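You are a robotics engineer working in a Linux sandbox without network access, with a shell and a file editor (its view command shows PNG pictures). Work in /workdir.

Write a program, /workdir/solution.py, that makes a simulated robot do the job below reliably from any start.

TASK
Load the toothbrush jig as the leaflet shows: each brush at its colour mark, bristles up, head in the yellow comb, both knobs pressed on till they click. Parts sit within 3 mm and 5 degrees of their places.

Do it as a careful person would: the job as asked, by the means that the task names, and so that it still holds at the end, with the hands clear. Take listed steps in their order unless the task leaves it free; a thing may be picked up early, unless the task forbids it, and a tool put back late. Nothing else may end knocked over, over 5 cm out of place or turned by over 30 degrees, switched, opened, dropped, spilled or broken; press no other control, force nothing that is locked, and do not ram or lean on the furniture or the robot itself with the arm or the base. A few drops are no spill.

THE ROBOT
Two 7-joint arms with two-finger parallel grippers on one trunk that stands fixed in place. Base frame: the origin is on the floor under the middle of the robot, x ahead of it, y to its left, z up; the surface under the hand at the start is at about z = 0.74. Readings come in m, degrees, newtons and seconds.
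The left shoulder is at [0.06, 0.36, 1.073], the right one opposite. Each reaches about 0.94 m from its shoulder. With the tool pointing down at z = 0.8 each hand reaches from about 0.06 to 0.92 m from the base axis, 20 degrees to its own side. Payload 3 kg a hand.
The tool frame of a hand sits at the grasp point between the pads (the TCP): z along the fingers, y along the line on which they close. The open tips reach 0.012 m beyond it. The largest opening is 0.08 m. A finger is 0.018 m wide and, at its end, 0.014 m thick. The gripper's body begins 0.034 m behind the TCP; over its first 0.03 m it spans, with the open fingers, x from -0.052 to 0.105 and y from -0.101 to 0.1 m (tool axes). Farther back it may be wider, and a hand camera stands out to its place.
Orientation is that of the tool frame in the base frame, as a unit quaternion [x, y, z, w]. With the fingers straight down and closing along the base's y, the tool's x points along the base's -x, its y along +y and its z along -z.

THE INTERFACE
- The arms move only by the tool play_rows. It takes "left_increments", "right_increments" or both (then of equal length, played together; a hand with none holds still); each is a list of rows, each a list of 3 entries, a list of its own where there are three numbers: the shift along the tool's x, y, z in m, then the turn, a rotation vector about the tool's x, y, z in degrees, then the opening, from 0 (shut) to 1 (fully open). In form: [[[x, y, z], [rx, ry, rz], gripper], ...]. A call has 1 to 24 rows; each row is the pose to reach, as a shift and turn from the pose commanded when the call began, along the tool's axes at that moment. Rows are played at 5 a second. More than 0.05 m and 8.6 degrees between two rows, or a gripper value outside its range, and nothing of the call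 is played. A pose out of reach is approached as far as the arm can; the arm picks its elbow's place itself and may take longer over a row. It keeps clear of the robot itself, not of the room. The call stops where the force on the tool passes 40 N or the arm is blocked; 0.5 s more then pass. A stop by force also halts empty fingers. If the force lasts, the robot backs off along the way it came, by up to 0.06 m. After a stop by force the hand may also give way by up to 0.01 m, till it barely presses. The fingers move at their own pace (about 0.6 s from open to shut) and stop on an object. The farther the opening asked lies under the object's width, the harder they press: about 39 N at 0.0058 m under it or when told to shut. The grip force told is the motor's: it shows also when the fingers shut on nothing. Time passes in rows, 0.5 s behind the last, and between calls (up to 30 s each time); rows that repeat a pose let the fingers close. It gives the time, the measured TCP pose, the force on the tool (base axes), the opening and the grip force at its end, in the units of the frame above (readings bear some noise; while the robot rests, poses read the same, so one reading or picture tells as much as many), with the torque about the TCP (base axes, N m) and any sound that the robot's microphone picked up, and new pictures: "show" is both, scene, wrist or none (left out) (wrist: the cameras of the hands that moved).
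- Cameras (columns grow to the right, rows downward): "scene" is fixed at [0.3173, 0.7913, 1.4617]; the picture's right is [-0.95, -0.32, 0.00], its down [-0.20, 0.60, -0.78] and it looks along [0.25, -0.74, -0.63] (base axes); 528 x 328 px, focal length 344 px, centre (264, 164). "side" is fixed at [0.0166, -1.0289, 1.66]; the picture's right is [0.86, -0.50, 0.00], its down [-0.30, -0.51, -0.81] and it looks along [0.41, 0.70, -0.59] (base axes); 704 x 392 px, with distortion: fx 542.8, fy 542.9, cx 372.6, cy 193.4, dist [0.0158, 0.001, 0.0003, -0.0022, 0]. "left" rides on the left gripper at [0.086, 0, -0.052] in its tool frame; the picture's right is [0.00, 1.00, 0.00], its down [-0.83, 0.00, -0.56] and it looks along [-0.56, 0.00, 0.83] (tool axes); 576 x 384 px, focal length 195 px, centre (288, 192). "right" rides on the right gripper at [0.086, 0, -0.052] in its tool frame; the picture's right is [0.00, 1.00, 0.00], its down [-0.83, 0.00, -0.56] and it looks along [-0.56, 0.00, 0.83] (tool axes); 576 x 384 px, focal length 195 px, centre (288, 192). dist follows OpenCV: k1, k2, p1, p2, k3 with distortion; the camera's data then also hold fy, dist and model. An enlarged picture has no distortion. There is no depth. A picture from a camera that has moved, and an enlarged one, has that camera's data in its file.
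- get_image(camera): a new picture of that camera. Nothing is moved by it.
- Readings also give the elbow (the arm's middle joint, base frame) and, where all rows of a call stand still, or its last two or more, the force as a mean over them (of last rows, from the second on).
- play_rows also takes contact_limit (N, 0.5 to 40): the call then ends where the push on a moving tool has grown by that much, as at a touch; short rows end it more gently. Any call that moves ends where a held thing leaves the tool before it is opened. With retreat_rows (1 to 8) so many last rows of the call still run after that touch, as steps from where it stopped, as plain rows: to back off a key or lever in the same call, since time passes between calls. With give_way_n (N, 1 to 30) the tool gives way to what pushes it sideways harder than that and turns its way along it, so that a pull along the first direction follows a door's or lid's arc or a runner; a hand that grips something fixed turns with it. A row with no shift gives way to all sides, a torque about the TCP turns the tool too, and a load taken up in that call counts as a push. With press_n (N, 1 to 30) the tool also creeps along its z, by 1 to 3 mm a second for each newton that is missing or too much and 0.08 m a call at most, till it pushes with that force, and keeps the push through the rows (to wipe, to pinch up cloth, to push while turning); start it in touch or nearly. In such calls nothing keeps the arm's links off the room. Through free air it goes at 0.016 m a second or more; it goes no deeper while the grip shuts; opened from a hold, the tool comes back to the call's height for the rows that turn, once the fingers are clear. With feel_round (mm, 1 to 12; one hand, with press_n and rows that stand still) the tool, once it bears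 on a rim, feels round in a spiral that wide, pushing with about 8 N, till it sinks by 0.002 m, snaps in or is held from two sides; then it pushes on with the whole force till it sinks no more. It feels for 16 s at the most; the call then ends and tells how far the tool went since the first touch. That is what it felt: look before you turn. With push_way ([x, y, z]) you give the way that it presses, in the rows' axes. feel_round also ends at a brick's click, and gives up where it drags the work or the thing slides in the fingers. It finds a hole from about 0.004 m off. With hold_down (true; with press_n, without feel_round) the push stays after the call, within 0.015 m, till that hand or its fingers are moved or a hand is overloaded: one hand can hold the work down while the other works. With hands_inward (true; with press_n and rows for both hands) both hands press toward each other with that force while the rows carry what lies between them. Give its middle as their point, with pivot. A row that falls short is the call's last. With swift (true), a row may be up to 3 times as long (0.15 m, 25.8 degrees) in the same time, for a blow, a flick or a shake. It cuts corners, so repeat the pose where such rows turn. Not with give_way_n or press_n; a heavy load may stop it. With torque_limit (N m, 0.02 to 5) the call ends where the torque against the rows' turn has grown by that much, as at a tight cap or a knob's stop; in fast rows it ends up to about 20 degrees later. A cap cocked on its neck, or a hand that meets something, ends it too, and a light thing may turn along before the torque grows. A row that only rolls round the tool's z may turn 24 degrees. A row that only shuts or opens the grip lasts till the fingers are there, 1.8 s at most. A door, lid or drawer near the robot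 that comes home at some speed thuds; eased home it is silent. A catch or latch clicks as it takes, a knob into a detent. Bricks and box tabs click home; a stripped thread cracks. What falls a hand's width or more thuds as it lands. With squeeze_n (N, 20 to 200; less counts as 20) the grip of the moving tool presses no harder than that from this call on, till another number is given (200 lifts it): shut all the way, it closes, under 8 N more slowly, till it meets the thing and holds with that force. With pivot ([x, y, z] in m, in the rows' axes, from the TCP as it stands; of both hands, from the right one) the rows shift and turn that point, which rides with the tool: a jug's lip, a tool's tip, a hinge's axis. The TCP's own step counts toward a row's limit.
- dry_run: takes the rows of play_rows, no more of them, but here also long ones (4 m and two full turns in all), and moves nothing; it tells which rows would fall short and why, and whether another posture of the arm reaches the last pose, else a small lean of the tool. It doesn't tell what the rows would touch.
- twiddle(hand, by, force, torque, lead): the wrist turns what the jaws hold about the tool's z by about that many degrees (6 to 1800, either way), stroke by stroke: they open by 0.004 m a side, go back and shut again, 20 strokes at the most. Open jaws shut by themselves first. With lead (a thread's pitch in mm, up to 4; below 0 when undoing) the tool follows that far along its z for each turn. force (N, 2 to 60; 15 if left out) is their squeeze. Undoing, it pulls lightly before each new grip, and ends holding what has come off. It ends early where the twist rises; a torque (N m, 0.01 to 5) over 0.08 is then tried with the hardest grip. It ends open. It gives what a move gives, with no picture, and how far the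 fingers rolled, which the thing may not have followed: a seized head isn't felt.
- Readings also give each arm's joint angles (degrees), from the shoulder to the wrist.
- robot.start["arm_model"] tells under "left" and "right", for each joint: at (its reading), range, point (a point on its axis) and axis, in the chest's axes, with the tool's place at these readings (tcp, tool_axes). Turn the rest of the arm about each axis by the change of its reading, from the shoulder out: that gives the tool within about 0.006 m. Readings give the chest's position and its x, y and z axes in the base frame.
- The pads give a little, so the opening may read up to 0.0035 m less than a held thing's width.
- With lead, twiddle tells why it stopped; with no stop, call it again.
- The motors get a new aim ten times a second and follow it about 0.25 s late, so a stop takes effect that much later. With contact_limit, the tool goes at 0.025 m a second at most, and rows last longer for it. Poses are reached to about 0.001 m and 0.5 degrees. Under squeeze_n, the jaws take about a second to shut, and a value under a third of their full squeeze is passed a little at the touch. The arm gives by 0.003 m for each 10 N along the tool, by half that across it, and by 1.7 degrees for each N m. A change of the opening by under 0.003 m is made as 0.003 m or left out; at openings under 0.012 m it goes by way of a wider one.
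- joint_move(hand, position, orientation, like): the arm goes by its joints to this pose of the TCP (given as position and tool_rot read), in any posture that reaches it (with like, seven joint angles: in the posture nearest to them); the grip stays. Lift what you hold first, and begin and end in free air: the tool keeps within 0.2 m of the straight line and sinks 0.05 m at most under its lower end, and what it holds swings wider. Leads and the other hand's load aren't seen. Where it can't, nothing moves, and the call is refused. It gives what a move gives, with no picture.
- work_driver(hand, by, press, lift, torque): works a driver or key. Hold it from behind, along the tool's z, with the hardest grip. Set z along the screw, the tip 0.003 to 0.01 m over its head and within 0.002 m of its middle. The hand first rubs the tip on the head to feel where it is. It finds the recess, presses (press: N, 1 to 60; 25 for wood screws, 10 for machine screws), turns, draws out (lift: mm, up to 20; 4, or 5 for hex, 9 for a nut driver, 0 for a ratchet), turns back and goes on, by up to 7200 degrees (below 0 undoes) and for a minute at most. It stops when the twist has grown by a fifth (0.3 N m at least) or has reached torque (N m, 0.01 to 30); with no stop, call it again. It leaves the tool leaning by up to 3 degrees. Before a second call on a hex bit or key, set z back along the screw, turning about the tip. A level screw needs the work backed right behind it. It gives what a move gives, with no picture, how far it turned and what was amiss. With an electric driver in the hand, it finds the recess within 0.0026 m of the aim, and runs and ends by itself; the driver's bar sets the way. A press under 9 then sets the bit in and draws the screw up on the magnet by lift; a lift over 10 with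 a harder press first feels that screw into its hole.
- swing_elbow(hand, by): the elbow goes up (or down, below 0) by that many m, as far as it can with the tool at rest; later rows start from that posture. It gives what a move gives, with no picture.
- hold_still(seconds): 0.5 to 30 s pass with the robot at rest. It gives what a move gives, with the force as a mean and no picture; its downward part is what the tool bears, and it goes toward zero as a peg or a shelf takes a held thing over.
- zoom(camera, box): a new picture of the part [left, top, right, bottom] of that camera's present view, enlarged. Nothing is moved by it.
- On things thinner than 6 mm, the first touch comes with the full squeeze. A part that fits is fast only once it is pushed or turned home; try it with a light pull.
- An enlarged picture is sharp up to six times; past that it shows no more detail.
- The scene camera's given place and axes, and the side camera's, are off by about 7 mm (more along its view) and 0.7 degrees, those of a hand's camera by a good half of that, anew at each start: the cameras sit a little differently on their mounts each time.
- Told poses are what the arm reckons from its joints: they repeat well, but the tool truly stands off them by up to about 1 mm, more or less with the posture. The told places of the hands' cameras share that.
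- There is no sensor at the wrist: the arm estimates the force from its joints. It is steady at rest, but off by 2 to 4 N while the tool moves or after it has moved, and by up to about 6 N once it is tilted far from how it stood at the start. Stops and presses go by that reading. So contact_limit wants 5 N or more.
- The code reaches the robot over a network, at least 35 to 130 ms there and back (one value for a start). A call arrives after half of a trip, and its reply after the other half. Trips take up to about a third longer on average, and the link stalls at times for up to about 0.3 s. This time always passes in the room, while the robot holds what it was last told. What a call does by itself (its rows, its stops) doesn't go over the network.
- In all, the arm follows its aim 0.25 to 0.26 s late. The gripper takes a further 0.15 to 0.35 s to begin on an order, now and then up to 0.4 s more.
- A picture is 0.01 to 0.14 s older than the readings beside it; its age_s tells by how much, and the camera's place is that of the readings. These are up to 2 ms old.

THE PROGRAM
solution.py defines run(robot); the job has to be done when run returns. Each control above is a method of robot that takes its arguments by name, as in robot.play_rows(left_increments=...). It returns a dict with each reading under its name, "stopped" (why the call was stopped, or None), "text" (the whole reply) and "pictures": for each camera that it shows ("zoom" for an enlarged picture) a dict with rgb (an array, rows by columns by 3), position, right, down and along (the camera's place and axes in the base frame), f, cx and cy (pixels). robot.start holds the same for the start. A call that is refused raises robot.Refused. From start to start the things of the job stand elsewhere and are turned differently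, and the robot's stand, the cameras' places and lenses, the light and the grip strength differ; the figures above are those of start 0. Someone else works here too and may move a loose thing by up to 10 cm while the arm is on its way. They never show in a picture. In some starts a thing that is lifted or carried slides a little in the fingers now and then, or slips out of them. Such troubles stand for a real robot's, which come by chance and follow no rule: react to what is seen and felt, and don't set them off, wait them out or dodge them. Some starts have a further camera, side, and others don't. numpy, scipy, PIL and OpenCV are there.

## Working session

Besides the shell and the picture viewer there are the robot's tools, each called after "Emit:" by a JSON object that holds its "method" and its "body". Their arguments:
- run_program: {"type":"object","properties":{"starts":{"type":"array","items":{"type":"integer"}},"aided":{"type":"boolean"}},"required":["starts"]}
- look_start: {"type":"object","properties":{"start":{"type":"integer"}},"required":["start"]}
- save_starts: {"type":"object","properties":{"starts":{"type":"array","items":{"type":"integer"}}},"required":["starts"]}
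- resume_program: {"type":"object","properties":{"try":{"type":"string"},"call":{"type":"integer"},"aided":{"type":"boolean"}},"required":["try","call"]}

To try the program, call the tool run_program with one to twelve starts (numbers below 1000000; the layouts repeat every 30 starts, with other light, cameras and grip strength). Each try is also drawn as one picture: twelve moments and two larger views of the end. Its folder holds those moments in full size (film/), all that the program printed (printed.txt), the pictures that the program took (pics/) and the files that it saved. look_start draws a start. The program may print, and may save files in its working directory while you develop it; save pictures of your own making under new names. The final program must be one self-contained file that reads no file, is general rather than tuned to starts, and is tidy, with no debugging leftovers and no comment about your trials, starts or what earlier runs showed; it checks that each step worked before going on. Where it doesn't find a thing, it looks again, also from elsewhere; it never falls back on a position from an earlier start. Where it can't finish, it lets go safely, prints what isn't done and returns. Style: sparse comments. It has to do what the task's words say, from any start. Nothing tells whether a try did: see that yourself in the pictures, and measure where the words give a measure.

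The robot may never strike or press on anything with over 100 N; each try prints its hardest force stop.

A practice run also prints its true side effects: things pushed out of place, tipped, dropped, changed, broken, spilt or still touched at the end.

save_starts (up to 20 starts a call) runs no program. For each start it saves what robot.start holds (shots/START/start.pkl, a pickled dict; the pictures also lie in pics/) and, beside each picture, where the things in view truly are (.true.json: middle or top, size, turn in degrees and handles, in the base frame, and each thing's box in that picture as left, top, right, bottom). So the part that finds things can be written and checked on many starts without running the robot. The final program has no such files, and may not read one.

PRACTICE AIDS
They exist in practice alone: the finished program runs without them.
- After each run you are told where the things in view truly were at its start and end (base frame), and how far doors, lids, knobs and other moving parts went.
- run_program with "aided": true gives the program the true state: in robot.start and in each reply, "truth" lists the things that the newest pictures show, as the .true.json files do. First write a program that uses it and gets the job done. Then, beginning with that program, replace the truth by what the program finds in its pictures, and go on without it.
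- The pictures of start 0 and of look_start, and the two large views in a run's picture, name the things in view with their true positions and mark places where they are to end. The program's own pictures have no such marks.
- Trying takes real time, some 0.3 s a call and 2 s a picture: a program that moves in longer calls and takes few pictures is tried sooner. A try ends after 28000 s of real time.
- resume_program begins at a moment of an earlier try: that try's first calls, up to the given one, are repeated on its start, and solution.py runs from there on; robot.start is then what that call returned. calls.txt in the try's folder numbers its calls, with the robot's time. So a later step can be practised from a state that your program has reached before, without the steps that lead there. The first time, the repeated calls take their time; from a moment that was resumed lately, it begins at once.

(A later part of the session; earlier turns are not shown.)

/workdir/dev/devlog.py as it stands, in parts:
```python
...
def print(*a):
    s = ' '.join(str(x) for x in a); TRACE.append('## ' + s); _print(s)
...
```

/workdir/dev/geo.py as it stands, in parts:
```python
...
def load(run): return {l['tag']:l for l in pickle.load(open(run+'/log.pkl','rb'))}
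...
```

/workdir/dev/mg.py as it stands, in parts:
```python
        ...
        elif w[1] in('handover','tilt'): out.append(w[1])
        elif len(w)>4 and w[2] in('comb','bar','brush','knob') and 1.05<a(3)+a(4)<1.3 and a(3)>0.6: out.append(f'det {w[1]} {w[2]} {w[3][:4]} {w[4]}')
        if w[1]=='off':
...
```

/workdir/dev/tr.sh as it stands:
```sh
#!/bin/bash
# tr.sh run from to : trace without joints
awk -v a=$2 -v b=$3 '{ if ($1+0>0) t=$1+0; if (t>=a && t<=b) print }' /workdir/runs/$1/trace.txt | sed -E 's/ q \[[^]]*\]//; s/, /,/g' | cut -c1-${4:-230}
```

```bash
cd /workdir/runs; for r in 048_*; do echo == $r; grep -E "^#  (TRUTH|FORCE|roll )" $r/trace.txt | sed -E 's/^#  //; s/, /,/g; s/TRUTH //; s/^roll [a-z]+ brush/ROLL/; s/^(ROLL [-0-9.]+) .*/\1/' | awk '/^FORCE/{printf "\n%s ",$0; next} /^ROLL/{printf "%s ",$0; next} {printf "| %s %s a%s r%s T%s ",$1,substr($2,1,1),$4,$5,$6}' ; echo; done; python3 ../dev/mg.py 048
```

```text
== 048_start101
| green r a0.84 r0.0 T0 | green l a0.84 r1.1 T0 | green l a0.81 r-0.1 T0 | pink l a0.84 r-1.8 T0 | white l a0.93 r-1.8 T0 | white l a0.79 r0.2 T0 | white r a0.92 r-0.2 T0 | white r a0.94 r-0.9 T0 | pink r a0.81 r-0.6 T0 | orange l a0.86 r-2.0 T0 | pink l a0.84 r-1.8 T0 
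FORCE 19.5 ROLL 0.0 | pink l a0.85 r-6.1 T9 ROLL -6.1 | pink l a0.81 r1.6 T0 | orange l a0.87 r-1.9 T0 | white l a0.92 r-0.9 T0 
FORCE -10.1 ROLL 0.0 | white l a0.91 r-1.3 T0 | white l a0.83 r0.1 T0 | green l a0.81 r-1.6 T0 
FORCE -11.9 ROLL 0.0 | green l a0.81 r-2.9 T0 | green r a0.84 r0.5 T0 | pink r a0.81 r-1.0 T0 
FORCE 19.8 ROLL 0.0 | pink r a0.84 r-12.6 T13 ROLL -12.6 | pink r a0.81 r-0.8 T0 | white r a0.93 r-0.4 T0 
FORCE -14.4 ROLL 0.0 | white r a0.92 r3.6 T7 | white r a0.78 r-1.0 T0 | white r a0.95 r-0.5 T0 
FORCE 12.9 ROLL 0.0 | white r a0.93 r-0.3 T0 | pink l a0.84 r-1.2 T0 | orange l a0.87 r-2.5 T0 | pink r a0.81 r-0.7 T0 | white r a0.78 r-2.2 T0 | white l a0.81 r0.3 T0 | orange r a0.85 r1.6 T0 | pink l a0.81 r-1.0 T0 | orange l a0.87 r-0.8 T0 | white l a0.91 r-1.4 T0 | white l a0.81 r0.0 T0 | green l a0.81 r-1.4 T0 | green r a0.81 r-2.1 T0 | pink r a0.81 r-0.5 T0 | white r a0.78 r-1.6 T0 | white r a0.92 r-0.5 T0 | orange r a0.81 r0.1 T0 
FORCE -13.0 ROLL 0.0 | orange r a0.8 r8.6 T13 ROLL 8.6 | orange r a0.84 r1.9 T0 | orange l a0.89 r-0.3 T0 
== 048_start103
| green l a0.81 r-1.2 T0 | green l a0.81 r-1.1 T0 | pink l a0.88 r0.3 T0 | white l a0.79 r-0.8 T0 | white l a0.9 r-1.0 T0 | white r a0.81 r-0.5 T0 | white r a0.95 r-0.6 T0 | pink r a0.81 r-0.7 T0 | orange l a0.85 r0.7 T0 | orange r a0.89 r-0.4 T0 | green l a0.81 r-0.6 T0 | green l a0.81 r-0.0 T0 
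FORCE 16.8 ROLL 0.0 | green l a0.84 r-13.3 T17 ROLL -13.3 | green l a0.81 r-1.6 T0 | pink l a0.88 r-0.0 T0 
FORCE 20.6 ROLL 0.0 | pink l a0.89 r0.3 T0 | orange l a0.83 r1.0 T0 
FORCE -18.0 ROLL 0.0 | orange l a0.86 r10.7 T15 ROLL 10.7 | orange l a0.85 r-0.7 T0 | white l a0.89 r0.4 T0 
FORCE -12.7 ROLL 0.0 | white l a0.88 r-0.1 T0 | white l a0.8 r-0.9 T0 
FORCE -21.7 ROLL 0.0 | white l a0.78 r6.4 T9 ROLL 6.4 | white l a0.82 r-0.6 T0 | pink r a0.81 r-1.5 T0 
FORCE -13.7 ROLL 0.0 | pink r a0.88 r9.1 T11 ROLL 9.1 | pink r a0.81 r-1.6 T0 | orange r a0.88 r-0.8 T0 | white r a0.95 r-1.0 T0 
FORCE 19.8 ROLL 0.0 | white r a0.92 r-12.9 T13 | white r a0.9 r-1.5 T0 | white r a0.85 r-0.4 T0 
FORCE 21.6 ROLL 0.0 | white r a0.84 r0.2 T0 | green l a0.81 r-1.8 T0 | pink l a0.88 r-0.8 T0 | white l a0.84 r0.8 T0 | orange l a0.84 r-0.5 T0 | pink r a0.81 r-1.4 T0 | white r a0.86 r-0.8 T0 
== 048_start104
| green l a0.81 r0.4 T0 | green l a0.94 r1.4 T0 | pink l a0.88 r1.7 T0 | white l a0.77 r0.4 T3 | green l a0.81 r0.8 T0 
FORCE 16.6 ROLL 0.0 | green l a0.81 r0.5 T0 | green l a0.88 r1.9 T0 | pink l a0.84 r1.7 T0 
FORCE 21.2 ROLL 0.0 | pink l a0.88 r1.1 T0 | green l a0.88 r2.0 T0 | white l a0.95 r-1.9 T0 | white l a0.95 r-1.6 T0 | white r a0.95 r-0.5 T0 | white l a0.82 r0.2 T0 | pink r a0.91 r-2.1 T0 | orange l a0.9 r0.1 T0 | orange r a0.91 r-2.2 T0 | green l a0.81 r0.3 T0 | green l a0.88 r1.4 T0 | pink l a0.84 r2.2 T0 | orange l a0.89 r-1.0 T0 
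FORCE 18.4 ROLL 0.0 | orange l a0.92 r-2.5 T0 | white l a0.95 r0.1 T0 | white l a0.84 r-0.4 T0 | white l a0.95 r-0.1 T0 
FORCE 13.3 ROLL 0.0 | white l a0.95 r-0.8 T0 | pink r a0.92 r-2.5 T0 | orange r a0.91 r-2.2 T0 | white r a0.96 r-0.8 T0 
FORCE -20.6 ROLL 0.0 | white r a0.96 r-0.6 T0 | white l a0.94 r-2.0 T0 | white l a0.83 r0.3 T0 | white l a0.95 r-1.0 T0 
== 048_start106
| green l a0.78 r0.6 T0 | green l a0.81 r1.1 T0 | pink l a0.88 r-1.1 T0 | white l a0.83 r0.2 T0 | white l a0.93 r0.3 T0 | white r a0.94 r0.3 T0 | white r a0.93 r0.5 T0 | pink r a0.84 r-1.8 T0 | orange l a0.89 r0.2 T0 | orange r a0.84 r0.7 T0 | green l a0.81 r-0.3 T0 
FORCE 12.3 ROLL 0.0 | green l a0.81 r0.1 T0 | pink l a0.91 r-1.1 T0 | orange l a0.91 r0.6 T0 
FORCE 19.3 ROLL 0.0 | orange l a0.9 r1.6 T0 | white l a0.92 r0.5 T0 
FORCE -21.7 ROLL 0.0 | white l a0.95 r0.1 T0 | white l a0.83 r0.1 T0 
FORCE 19.3 ROLL 0.0 | white l a0.79 r-7.8 T10 ROLL -7.8 | white l a0.81 r0.3 T0 | green l a0.81 r-0.8 T0 
FORCE 10.1 ROLL 0.0 | green l a0.81 r0.3 T0 | pink r a0.87 r-2.9 T0 
FORCE -18.7 ROLL 0.0 | pink r a0.79 r10.9 T14 ROLL 10.9 | pink r a0.89 r-2.0 T0 | orange r a0.89 r-0.3 T0 
FORCE -10.5 ROLL 0.0 | orange r a0.86 r0.5 T0 | white r a0.94 r1.0 T0 
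FORCE -20.9 ROLL 0.0 | white r a0.9 r17.9 T18 ROLL 17.9 | white r a0.96 r0.0 T0 | white r a0.95 r0.1 T0 | pink l a0.88 r-0.8 T0 | white l a0.93 r-0.4 T0 | green l a0.81 r-0.4 T0 | orange l a0.89 r2.0 T0 | pink r a0.86 r-1.7 T0 Traceback (most recent call last):
  File "/workdir/runs/../dev/mg.py", line 21, in <module>
    elif w[1]=='leaflet' and (a(2)<0.5 or a(3)<0.3): out.append(f'leaflet {w[2][:4]} {w[3][:4]}')
                                          ~^^^
  File "/workdir/runs/../dev/mg.py", line 11, in <lambda>
    w=l.split(); a=lambda i: float(w[i]); V=[ast.literal_eval(x) for x in re.findall(r'\[[-\d., e]+\]',l)]
                             ~~~~~^^^^^^
ValueError: could not convert string to float: '[927.2,'
```

```bash
cd /workdir/dev; sed -i "s/a(2)<0.5 or a(3)<0.3/a(2)<0.5/; s/f'leaflet {w\[2\]\[:4\]} {w\[3\]\[:4\]}'/f'leaflet {w[2][:4]}'/" mg.py; sed -i "s/elif len(w)>4 and w\[2\] in/elif len(w)>4 and w[1] not in('roll','TRUTH') and w[2] in/" mg.py; python3 mg.py 048; python3 - <<'EOF'
import pickle,numpy as np
R=pickle.load(open('/tmp/rolls.pkl','rb')); r=np.array([x[8] for x in R]); yaw=np.array([x[5] for x in R]); hand=np.array([x[4] for x in R])
for h in('left','right'):
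  for y in (0,180):
    m=(hand==h)&(yaw==y)&(abs(r)<4.5); print(h,y,m.sum(),r[m].mean().round(2),r[m].std().round(2))
for t in (2.5,3,3.3,3.6,4,4.5): print(t, ((r>t)&(r<4.6)).sum(), ((r<-t)&(r>-6)).sum(), len(r))
EOF
```

```text
48_start101 det pink brush 0.81 0.48 | 125.9:wig3 | 172.7:wig2 | 242.4:check green brush 0.84 [2.2,0.1,-0.0,0.3,0.0,1.1] | 290.0:check pink brush 0.84 [-0.3,0.8,-0.0,0.7,0.0,-1.8] | 312.4:check white brush 0.93 [0.1,0.1,-0.0,0.1,-0.0,-1.8] | 441.0:check orange brush 0.86 [-0.3,0.2,-0.0,-0.1,0.0,-2.0] | 450.3:the orange brush is not where it was. | 546.0:check pink brush 0.86 [-0.9,0.6,-0.0,0.8,0.0,-6.1] | 555.2:check pink brush 0.81 [-1.1,0.3,-0.0,0.4,0.0,1.6] | 562.3:check orange brush 0.87 [-0.3,-0.5,-0.0,-0.1,0.0,-1.9] | 597.5:check green brush 0.81 [-0.6,0.8,-0.0,-0.2,0.0,-2.9] | 627.7:check pink brush 0.84 [-0.0,-1.1,-0.1,0.9,-0.0,-12.6] | 648.6:check white brush 0.92 [2.5,0.3,-0.0,-0.7,0.0,3.6] | 699.4:check orange brush 0.87 [-0.5,0.1,-0.0,0.2,0.0,-2.5] | 714.3:check white brush 0.78 [0.8,-0.1,-0.0,0.4,-0.0,-2.2] | 760.9:check orange brush 0.85 [0.1,-0.0,-0.0,0.1,0.0,1.6] | 817.3:check green brush 0.81 [-0.8,0.7,-0.0,0.3,0.0,-2.1] | 826.2:check white brush 0.78 [0.6,0.1,-0.0,0.4,-0.0,-1.6] | 844.8:check orange brush 0.8 [-0.6,0.2,-0.0,-0.2,0.0,8.6] | 854.5:check orange brush 0.84 [-0.4,-0.5,-0.0,0.4,0.0,1.9] | 932.2:aim 0.58 [0.1,-0.6,-0.2,0.1,-0.0,0.0] | 965.4:wig2 | 1018.1:[0,0,0,0,0,0,0,0,0,0] others []
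48_start103 110.6:wig2 | 447.4:check green brush 0.84 [1.3,0.8,-0.1,-0.4,0.0,-13.3] | 457.2:check green brush 0.81 [1.2,0.7,-0.0,-0.3,0.0,-1.6] | 493.3:check orange brush 0.86 [1.0,0.8,-0.1,-0.7,-0.0,10.7] | 502.8:check orange brush 0.85 [2.0,0.1,-0.0,-0.0,-0.0,-0.7] | 531.3:check white brush 0.78 [0.6,0.6,-0.0,-0.9,0.0,6.4] | 564.2:check pink brush 0.88 [0.3,0.3,-0.0,-1.1,-0.0,9.1] | 573.8:check pink brush 0.81 [-0.3,-0.3,-0.0,-0.7,0.0,-1.6] | 587.5:check white brush 0.92 [2.1,-1.0,-0.1,0.2,-0.0,-12.9] | 636.7:check green brush 0.81 [-0.5,0.0,-0.0,-0.3,-0.0,-1.8] | 656.7:check orange brush 0.84 [2.0,-0.7,-0.0,-0.0,-0.0,-0.5] | 808.7:wig2 | 862.6:[0,0,0,0,0,0,0,0,0,0] others []
48_start104 107.4:wig2 | 206.8:check pink brush 0.88 [0.8,-0.3,-0.0,0.3,0.0,1.7] | 226.0:gauge white brush 0.74 [-4,-1,-7,2,-16,-1] | 235.8:check white brush 0.77 [7.0,-1.5,3.0,-0.8,-2.7,0.4] | 247.0:the fingers met something beside the white br | 532.5:exam white brush [0.0,-0.0,0.0] 0.83 [693,194,770,-1,-3,0] | 581.4:exam white brush [0.0,-0.0,0.0] 0.84 [684,195,767,0,-1,0] | 636.4:exam white brush [0.0,-0.0,0.0] 0.82 [684,195,767,0,-1,0] | 658.8:STOP  stopped in row 17 (left hand): the force on the tool passed its limit | 683.7:exam white brush [0.0,-0.0,0.0] 0.88 [684,194,766,0,0,0] | 750.7:check green brush 0.88 [-0.5,0.6,-0.0,-0.0,0.0,1.9] | 765.5:check green brush 0.88 [-0.3,-0.2,-0.0,-0.2,0.0,2.0] | 787.1:check white brush 0.95 [-0.0,0.2,-0.0,0.3,-0.0,-1.9] | 809.0:check white brush 0.95 [0.2,0.6,-0.0,-0.0,-0.0,-1.6] | 905.5:check pink brush 0.91 [0.4,0.0,-0.0,0.6,0.0,-2.1] | 965.6:check orange brush 0.91 [0.7,0.1,-0.0,0.1,0.0,-2.2] | 987.7:check pink brush 0.84 [-0.6,0.1,-0.0,-0.0,0.0,2.2] | 1004.1:check orange brush 0.92 [0.9,-0.3,-0.0,-0.1,-0.0,-2.5] | 1044.5:check pink brush 0.92 [0.4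,0.6,-0.0,0.1,0.0,-2.5] | 1046.3:check orange brush 0.91 [0.8,-0.2,-0.0,0.5,0.0,-2.2] | 1074.2:check white brush 0.94 [0.2,-0.8,-0.0,0.4,-0.0,-2.0] | 1186.8:wig2 | 1219.7:wig2 | 1238.0:[0,0,0,0,0,0,0,0,0,0] others []
48_start106 122.8:wig2 | 187.3:wig2 | 384.8:check pink brush 0.84 [0.1,0.4,-0.0,0.2,0.0,-1.8] | 486.6:check orange brush 0.9 [0.2,0.5,0.0,-0.4,-0.0,1.6] | 514.6:check white brush 0.79 [-1.1,-1.0,-0.1,0.6,-0.0,-7.8] | 564.4:check pink brush 0.79 [-1.1,0.3,-0.0,-0.4,0.0,10.9] | 573.5:check pink brush 0.89 [-0.5,0.1,-0.0,0.4,0.0,-2.0] | 601.1:check white brush 0.9 [0.2,0.8,-0.2,-0.6,-0.0,17.9] | 635.1:check orange brush 0.89 [0.2,0.6,-0.0,-0.3,-0.0,2.0] | 648.7:check pink brush 0.86 [-0.7,-0.2,-0.0,0.8,0.0,-1.7] | 764.0:wig2 | 798.8:wig2 | 815.0:[0,0,0,0,0,0,0,0,0,0] others []
left 0 414 -0.82 1.04
left 180 340 -0.42 1.16
right 0 268 -0.96 0.72
right 180 194 -0.56 1.05
2.5 3 40 1281
3 2 15 1281
3.3 1 10 1281
3.6 0 8 1281
4 0 4 1281
4.5 0 2 1281
```

```bash
cd /workdir/dev; ./tr.sh 048_start104 215 260 200; echo ...; ./tr.sh 048_start104 260 745 200 | grep -E "^#|stopped|limit" | cut -c1-220
```

```text
216.5 l [870.5,516.9,757.4] [-37.8,-14.7,-19.0] gap 25.2 grip 0.0 F [0.2,0.9,-3.9] M [-0.38,-0.16,-0.11] v41 
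217.7 l [870.5,516.9,757.3] [-37.8,-14.7,-19.0] gap 10.9 grip 33.9 F [0.2,1.0,-4.0] M [-0.37,-0.17,-0.13] v41 
219.1 l [871.1,516.9,796.7] [-37.8,-14.7,-19.0] gap 10.9 grip 34.0 F [-0.2,0.4,-1.7] M [-0.17,-0.06,0.08] v41 
222.7 l [771.0,349.0,840.0] [-111.8,-7.2,3.5] gap 10.9 grip 34.0 F [0.0,0.0,-2.1] M [-0.1,0.1,-0.11] v41 
226.0 l [678.6,194.8,804.7] [-179.6,0.2,23.9] gap 10.9 grip 34.1 F [-0.6,-0.8,-1.5] M [0.0,0.03,-0.08] v41 
#  gauge white brush 0.74 [-3.72,-0.54,-6.86,2.05,-15.63,-0.55]
#  aim 0.65 [0.85,1.15,0.0,-0.05,-0.0,0.0]
228.2 l [691.0,195.5,803.4] [-182.2,1.3,39.4] gap 10.9 grip 34.1 F [-0.9,1.9,-1.5] M [-0.15,0.19,0.14] v42 
229.9 l [690.9,194.6,788.0] [-181.6,1.1,39.6] gap 10.5 grip 33.9 F [-4.3,0.6,-2.2] M [-0.12,-0.14,0.27] v42 stopped in row 2 (left hand): the force on the tool changed by as much as was asked; the com
#  off [0.24,-1.21,-1.53,0.32,0.12,-0.1]
230.7 l [690.9,195.0,789.9] [-181.6,1.2,39.6] gap 10.5 grip 34.3 F [-3.1,0.9,-3.5] M [-0.13,-0.05,0.05] v42 
231.7 l [691.2,194.6,788.8] [-181.6,1.2,39.6] gap 10.5 grip 33.5 F [-2.3,0.8,-3.4] M [-0.19,0.06,0.18] v42 
233.0 l [691.2,194.6,788.7] [-181.6,1.2,39.6] gap 13.6 grip 0.0 F [-2.3,1.3,-2.7] M [0.0,0.04,0.18] v42 
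234.4 l [690.9,194.6,813.8] [-181.6,1.2,39.6] gap 13.6 grip 0.1 F [-2.1,1.0,-2.1] M [-0.28,0.07,0.06] v42 
235.8 l [690.7,194.4,843.7] [-181.6,1.2,39.6] gap 44.4 grip 0.0 F [-2.2,-2.1,-3.4] M [0.01,0.22,-0.17] v42 
#  TRUTH white left 42 0.77 0.4 3 [0,0,0,3]
#  check white brush 0.77 [6.97,-1.52,3.04,-0.84,-2.73,0.4]
240.4 l [704.7,194.6,833.2] [-84.8,0.1,17.2] gap 15.7 grip 0.0 F [-0.6,0.9,-2.2] M [-0.03,-0.04,0.07] v43 
244.2 l [717.4,193.3,823.0] [-1.0,0.1,-2.8] gap 15.7 grip 0.1 F [-1.4,1.9,-4.6] M [-0.35,-0.17,-0.08] v43 
245.2 l [717.8,192.7,806.4] [-0.6,0.2,-2.8] gap 15.7 grip 0.0 F [-1.0,0.9,-4.1] M [-0.16,-0.3,0.27] v43 
247.0 l [717.6,194.3,788.1] [-0.6,-0.2,-2.5] gap 15.7 grip 0.8 F [0.7,1.1,-3.1] M [-0.21,0.09,0.16] v43 stopped in row 2 (left hand): the force on the tool changed by as much as was asked; the command
## Looking again: the fingers met something beside the white brush.
248.0 l [717.6,194.3,788.1] [-0.6,-0.2,-2.5] gap 19.6 grip 0.1 F [0.8,1.0,-3.1] M [-0.34,0.13,0.16] v43 
249.6 l [717.0,194.4,842.7] [-0.6,-0.2,-2.5] gap 19.6 grip 0.1 F [-0.7,0.8,-4.2] M [-0.2,-0.21,0.05] v43 
253.1 l [734.4,280.5,889.9] [-89.9,0.1,-0.4] gap 79.8 grip 0.0 F [1.2,1.5,-3.0] M [-0.37,0.29,-0.04] v43 
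256.8 l [744.6,430.7,1000.3] [-0.3,-0.3,0.5] gap 79.8 grip 0.1 F [0.3,-0.3,-4.5] M [0.04,0.02,-0.04] v44 
258.9 l [573.9,470.7,998.1] [0.1,-0.1,-0.6] gap 79.8 grip 0.2 F [0.4,0.6,-4.7] M [-0.18,-0.09,-0.05] v45 
259.8 l [574.0,470.4,1000.1] [0.1,0.2,0.0] gap 79.8 grip 0.1 F [-0.1,0.5,-5.7] M [-0.21,-0.15,-0.05] v45 
...
#  unwind left [7.5,22.2,-33.7,111.2,15.5,51.2,-34.5]
#  red bar 1.0 0.97 [865.17,183.13,739.9,90.28,-0.0,0.0]
#  pink brush 0.8600000143051147 0.5 [844.21,-260.11,739.9,-85.66,-0.0,0.0]
#  orange brush 0.9599999785423279 0.58 [669.08,-214.81,739.9,-95.84,-0.0,0.0]
#  orange brush 0.949999988079071 0.64 [733.7,433.41,739.9,-90.63,-0.0,0.0]
#  white brush 1.0499999523162842 0.93 [756.1,-175.71,739.9,89.69,-0.0,0.0]
#  white brush 1.0399999618530273 0.84 [565.37,459.63,739.9,-47.2,-0.0,0.0]
#  white brush 1.0199999809265137 0.89 [545.4,-206.28,739.9,86.15,-0.0,0.0]
#  brass knob 1.0 0.82 [523.42,255.22,739.9,0.0,-0.0,0.0]
#  brass knob 0.9900000095367432 0.83 [506.05,-41.73,739.9,0.0,-0.0,0.0]
#  rummage [(0.92,[774.0,172.63,747.9,14.0]),(0.9,[632.0,176.63,747.9,164.0]),(0.8,[912.0,-13.37,747.9,90.0]),(0.79,[710.0,238.63,747.9,86.0]),(0.76,[674.0,238.63,747.9,110.0]),(0.75,[600.0,94.63,747.
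#  unwind left [-14.4,36.5,32.6,102.8,-25.3,48.0,-150.6]
#  unwind left [42.0,36.2,-30.5,102.4,23.6,48.2,-0.3]
#  trace [685.73,197.31,750.15,-1.72,1.49,0.01]
#  recognise [(2,0.32,[740.0,-2.0,-0.0,0.0]),(3,0.31,[740.0,-1.0,-0.0,0.0]),(0,0.3,[740.0,-2.0,-0.0,0.0]),(2,0.25,[739.0,-2.0,-0.0,0.0]),(3,0.24,[740.0,178.0,-0.0,0.0])]
#  unwind left [-14.7,35.7,32.8,104.2,-25.2,47.5,-151.3]
#  unwind left [42.2,34.8,-30.1,104.7,23.5,46.3,-2.1]
#  trace [684.05,196.11,761.6,-2.97,1.2,-0.01]
#  recognise [(0,0.37,[760.0,-1.0,1.0,0.0]),(3,0.34,[740.0,-1.0,-0.0,0.0]),(2,0.31,[740.0,-2.0,-0.0,0.0]),(0,0.26,[740.0,-2.0,-0.0,0.0]),(3,0.25,[740.0,178.0,-0.0,0.0])]
#  trace [720.27,194.37,775.62,-1.95,-17.96,2.54]
#  recognise [(3,0.16,[740.0,-7.0,-0.0,0.0]),(2,0.16,[766.0,-4.0,-14.0,3.0]),(1,0.15,[767.0,-3.0,-14.0,3.0]),(2,0.15,[740.0,177.0,-0.0,0.0]),(3,0.14,[740.0,177.0,-0.0,0.0])]
#  unwind left [-17.5,29.7,36.7,115.3,-25.6,43.0,-161.1]
#  unwind left [59.7,32.7,-43.8,114.9,32.0,44.8,70.9]
#  trace [679.83,197.09,774.98,177.14,-0.78,-0.09]
#  recognise [(2,0.36,[768.0,0.0,-2.0,5.0]),(0,0.36,[770.0,-0.0,-1.0,2.0]),(1,0.35,[769.0,-1.0,-2.0,5.0]),(3,0.34,[766.0,-0.0,2.0,1.0]),(2,0.3,[768.0,177.0,2.0,-5.0])]
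#  unwind left [-19.7,37.3,38.4,104.8,-30.2,48.6,-145.9]
#  unwind left [42.2,34.4,-30.1,105.1,23.2,46.9,0.2]
#  trace [686.43,196.84,748.47,-2.49,1.27,0.02]
#  recognise [(3,0.34,[738.0,-1.0,-3.0,4.0]),(3,0.33,[740.0,-1.0,-0.0,0.0]),(2,0.27,[740.0,-2.0,-0.0,0.0]),(0,0.27,[740.0,-1.0,-0.0,0.0]),(2,0.25,[740.0,-2.0,-2.0,2.0])]
#  red bar 1.0 0.97 [865.17,183.13,739.9,90.28,-0.0,0.0]
#  pink brush 0.8999999761581421 0.54 [845.48,-261.28,739.9,-85.79,-0.0,0.0]
#  orange brush 0.9700000286102295 0.72 [669.07,-214.82,739.9,-95.57,-0.0,0.0]
#  orange brush 0.9700000286102295 0.65 [733.34,434.12,739.9,-88.87,-0.0,0.0]
#  white brush 1.0399999618530273 0.84 [565.37,459.63,739.9,-47.2,-0.0,0.0]
#  white brush 1.0299999713897705 0.85 [755.48,-175.38,739.9,89.41,-0.0,0.0]
#  white brush 1.0099999904632568 0.82 [544.9,-206.37,739.9,86.39,-0.0,0.0]
#  brass knob 1.0 0.82 [523.43,255.22,739.9,0.0,-0.0,0.0]
#  brass knob 1.0 0.83 [506.06,-41.76,739.9,0.0,-0.0,0.0]
#  rummage [(0.92,[774.0,172.63,747.9,14.0]),(0.88,[632.0,178.63,747.9,162.0]),(0.79,[710.0,238.63,747.9,86.0]),(0.77,[632.0,146.63,747.9,12.0]),(0.76,[674.0,238.63,747.9,110.0]),(0.77,[596.0,118.63,7
#  unwind left [41.4,39.0,-35.1,100.2,28.3,49.9,79.5]
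#  trace [707.8,247.01,762.54,91.17,-0.64,-0.03]
#  recognise [(3,0.04,[740.0,-88.0,-0.0,0.0]),(1,0.03,[740.0,-86.0,-0.0,0.0]),(0,0.01,[740.0,-86.0,-0.0,0.0]),(2,0.01,[740.0,-88.0,-0.0,0.0]),(1,-0.02,[750.0,-85.0,-0.0,1.0])]
#  unwind left [-22.5,35.6,45.8,111.9,-34.3,47.5,-125.4]
#  trace [681.53,196.27,772.2,-1.39,1.2,-0.14]
#  recognise [(1,0.49,[769.0,-1.0,-4.0,-1.0]),(3,0.48,[764.0,-1.0,-0.0,1.0]),(2,0.42,[768.0,-0.0,-2.0,-3.0]),(0,0.4,[769.0,-1.0,-4.0,2.0]),(1,0.31,[768.0,-178.0,1.0,-0.0])]
#  trace [682.63,195.74,770.08,-2.61,1.9,0.03]
#  recognise [(0,0.83,[770.0,-1.0,-3.0,-2.0]),(3,0.55,[767.0,-0.0,1.0,4.0]),(1,0.44,[770.0,-1.0,-3.0,-4.0]),(2,0.39,[770.0,0.0,-3.0,-1.0]),(2,0.28,[740.0,-2.0,-0.0,0.0])]
#  examine white brush [0.0,-0.0,0.0] 0.8251 [692.87,194.21,769.69,-0.65,-2.75,0.0]
#  drag white brush left [692.34,194.22,792.68,-14.69,-0.0,180.0] [-0.1011,0.0283,0.0]
#  sight white brush 0.83 [692.89,193.84,769.69,-0.54,-2.75,-0.0] [0.02,-0.37,0.0,0.1,0.0,0.0]
545.8 l [692.3,193.8,793.0] [-194.3,0.5,0.2] gap 0.0 grip 26.8 F [-0.2,1.6,-3.6] M [-0.34,-0.07,-0.04] v86 stopped in row 2 (left hand): the force on the tool changed by as much as was asked; the comm
#  rummage [(0.94,[639.89,193.33,747.9,176.0]),(0.83,[791.89,195.33,747.9,6.0]),(0.86,[613.89,195.33,774.9,176.0]),(0.78,[721.89,263.33,747.9,94.0]),(0.81,[769.89,207.33,774.9,12.0]),(0.8,[599.89,25.3
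#  unwind left [52.9,30.7,-38.4,114.8,27.5,43.5,83.7]
#  trace [678.02,197.44,775.25,176.94,-5.12,-0.04]
#  recognise [(0,0.84,[767.0,-0.0,-1.0,0.0]),(3,0.65,[764.0,-0.0,4.0,-1.0]),(2,0.56,[766.0,0.0,1.0,1.0]),(1,0.54,[767.0,-1.0,1.0,-0.0]),(2,0.28,[766.0,178.0,-1.0,-0.0])]
#  examine white brush [0.0,-0.0,0.0] 0.8399 [683.68,194.98,767.02,-0.16,-0.84,0.0]
#  drag white brush left [683.52,194.98,790.02,-14.83,-0.0,180.0] [-0.1013,0.0275,0.0]
#  unwind left [-22.4,43.3,41.4,103.2,-37.1,48.4,-157.6]
#  sight white brush 0.84 [683.64,194.74,767.02,-0.22,-0.84,0.0] [-0.04,-0.24,0.0,-0.07,-0.0,-0.0]
600.0 l [683.9,195.2,789.4] [-195.3,-0.3,0.2] gap 0.0 grip 26.7 F [-1.1,2.1,-4.2] M [-0.43,-0.23,0.12] v92 stopped in row 2 (left hand): the force on the tool changed by as much as was asked; the comm
605.1 l [601.0,220.8,787.9] [-194.1,-1.0,-2.5] gap 8.8 grip 2.1 F [4.4,1.2,-1.1] M [-0.23,0.17,0.02] v92 stops so far: 1,the hardest at 42 N | stopped in row 22 (left hand): the force on the tool pass
#  rummage [(0.91,[654.42,193.44,747.9,176.0]),(0.77,[614.42,25.44,747.9,92.0]),(0.82,[614.42,193.44,774.9,4.0]),(0.82,[600.42,25.44,774.9,88.0]),(0.74,[722.42,265.44,747.9,94.0]),(0.76,[770.42,201.44
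#  unwind left [56.5,35.4,-43.7,110.9,33.2,46.8,80.1]
#  trace [677.76,197.66,774.93,177.41,-2.83,-0.03]
#  recognise [(0,0.82,[767.0,-0.0,-1.0,0.0]),(3,0.6,[764.0,0.0,4.0,2.0]),(1,0.51,[767.0,-0.0,1.0,-0.0]),(2,0.5,[766.0,0.0,1.0,-2.0]),(2,0.29,[766.0,178.0,-2.0,-1.0])]
#  examine white brush [0.0,-0.0,0.0] 0.8207 [683.62,194.97,766.76,-0.1,-0.53,0.0]
#  drag white brush left [683.52,194.97,789.76,-14.83,-0.0,180.0] [-0.105,0.0002,0.0]
#  unwind left [-24.7,44.6,43.9,103.5,-40.1,48.5,-155.8]
#  sight white brush 0.84 [683.61,194.77,766.76,-0.15,-0.53,0.0] [-0.02,-0.2,0.0,-0.05,0.0,-0.0]
655.0 l [684.1,194.2,789.6] [-195.1,-0.1,0.2] gap 0.0 grip 26.9 F [-0.6,2.2,-3.4] M [-0.36,-0.17,0.04] v98 stops so far: 1,the hardest at 42 N | stopped in row 2 (left hand): the force on the tool cha
658.8 l [623.7,194.6,788.6] [-194.8,-0.0,-0.3] gap 0.0 grip 0.1 F [-0.6,0.8,-2.5] M [-0.21,-0.24,0.12] v98 stops so far: 2,the hardest at 42 N | stopped in row 17 (left hand): the force on the tool pa
#  rummage [(0.94,[657.11,192.94,747.9,4.0]),(0.84,[617.11,0.94,747.9,90.0]),(0.85,[603.11,6.94,774.9,90.0]),(0.84,[615.11,194.94,774.9,176.0]),(0.72,[725.11,264.94,747.9,94.0]),(0.7,[771.11,196.94,74
#  trace [676.81,195.9,772.92,-1.86,4.33,-0.22]
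#  recognise [(0,0.88,[767.0,0.0,-0.0,-1.0]),(3,0.67,[764.0,0.0,4.0,1.0]),(1,0.55,[767.0,-0.0,0.0,-4.0]),(2,0.45,[766.0,1.0,1.0,-4.0]),(2,0.28,[768.0,178.0,-3.0,1.0])]
#  examine white brush [0.0,-0.0,0.0] 0.8774 [684.19,194.49,766.45,0.14,-0.3,-0.0]
#  relay white brush left 26 0 0 0 0.0154 [500.0,114.13,739.9,-90.0,-0.0,0.0]
#  sight white brush 0.83 [683.36,194.63,766.44,0.03,-0.3,0.0] [-0.84,0.14,0.0,-0.1,0.0,0.0]
#  gauge white brush 0.81 [-0.1,0.61,0.0,-0.51,-0.0,0.0]
#  gauge white brush 0.93 [-0.02,-0.09,0.0,0.0,0.0,-0.0]
703.2 l [499.3,88.7,754.2] [-89.5,0.1,0.4] gap 9.8 grip 34.2 F [-3.3,3.0,-4.3] M [-0.36,-0.39,0.01] v105 stops so far: 2,the hardest at 42 N | stopped in row 2 (left hand): the force on the tool chang
#  off [-0.28,-0.42,0.13,-0.18,-0.11,-0.39]
#  rummage [(1.61,[498.0,114.13,747.9,92.0]),(1.43,[488.0,118.13,774.9,90.0]),(0.85,[570.0,0.13,747.9,156.0]),(0.82,[620.0,122.13,747.9,90.0]),(0.84,[596.0,110.13,774.9,90.0]),(0.77,[564.0,6.13,774.9,
#  unwind left [67.1,13.9,-36.6,136.8,15.5,32.8,20.2]
#  trace [499.89,113.87,747.76,88.59,1.01,-0.03]
#  recognise [(0,0.94,[740.0,-90.0,-0.0,0.0]),(0,0.87,[741.0,-90.0,-0.0,0.0]),(1,0.76,[740.0,-90.0,-0.0,0.0]),(2,0.72,[740.0,-90.0,-0.0,0.0]),(3,0.72,[740.0,-90.0,-0.0,0.0])]
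#  examine white brush [0.0,-0.0,0.0] 0.9355 [499.38,114.47,739.96,-89.74,0.0,0.0]
#  TRUTH green left 109 0.81 0.8 0 [0,0,0]
#  FORCE 16.6
#  roll green brush 0.0 [26.0,-1.14,13.52,-0.0,-0.0,8.31] [26.0,1.14,13.52,-0.0,-0.0,-8.31]
#  TRUTH green left 110 0.81 0.5 0 [0,0,0]
#  check green brush 0.81 [-0.09,0.58,-0.0,-0.39,0.0,0.5]
```

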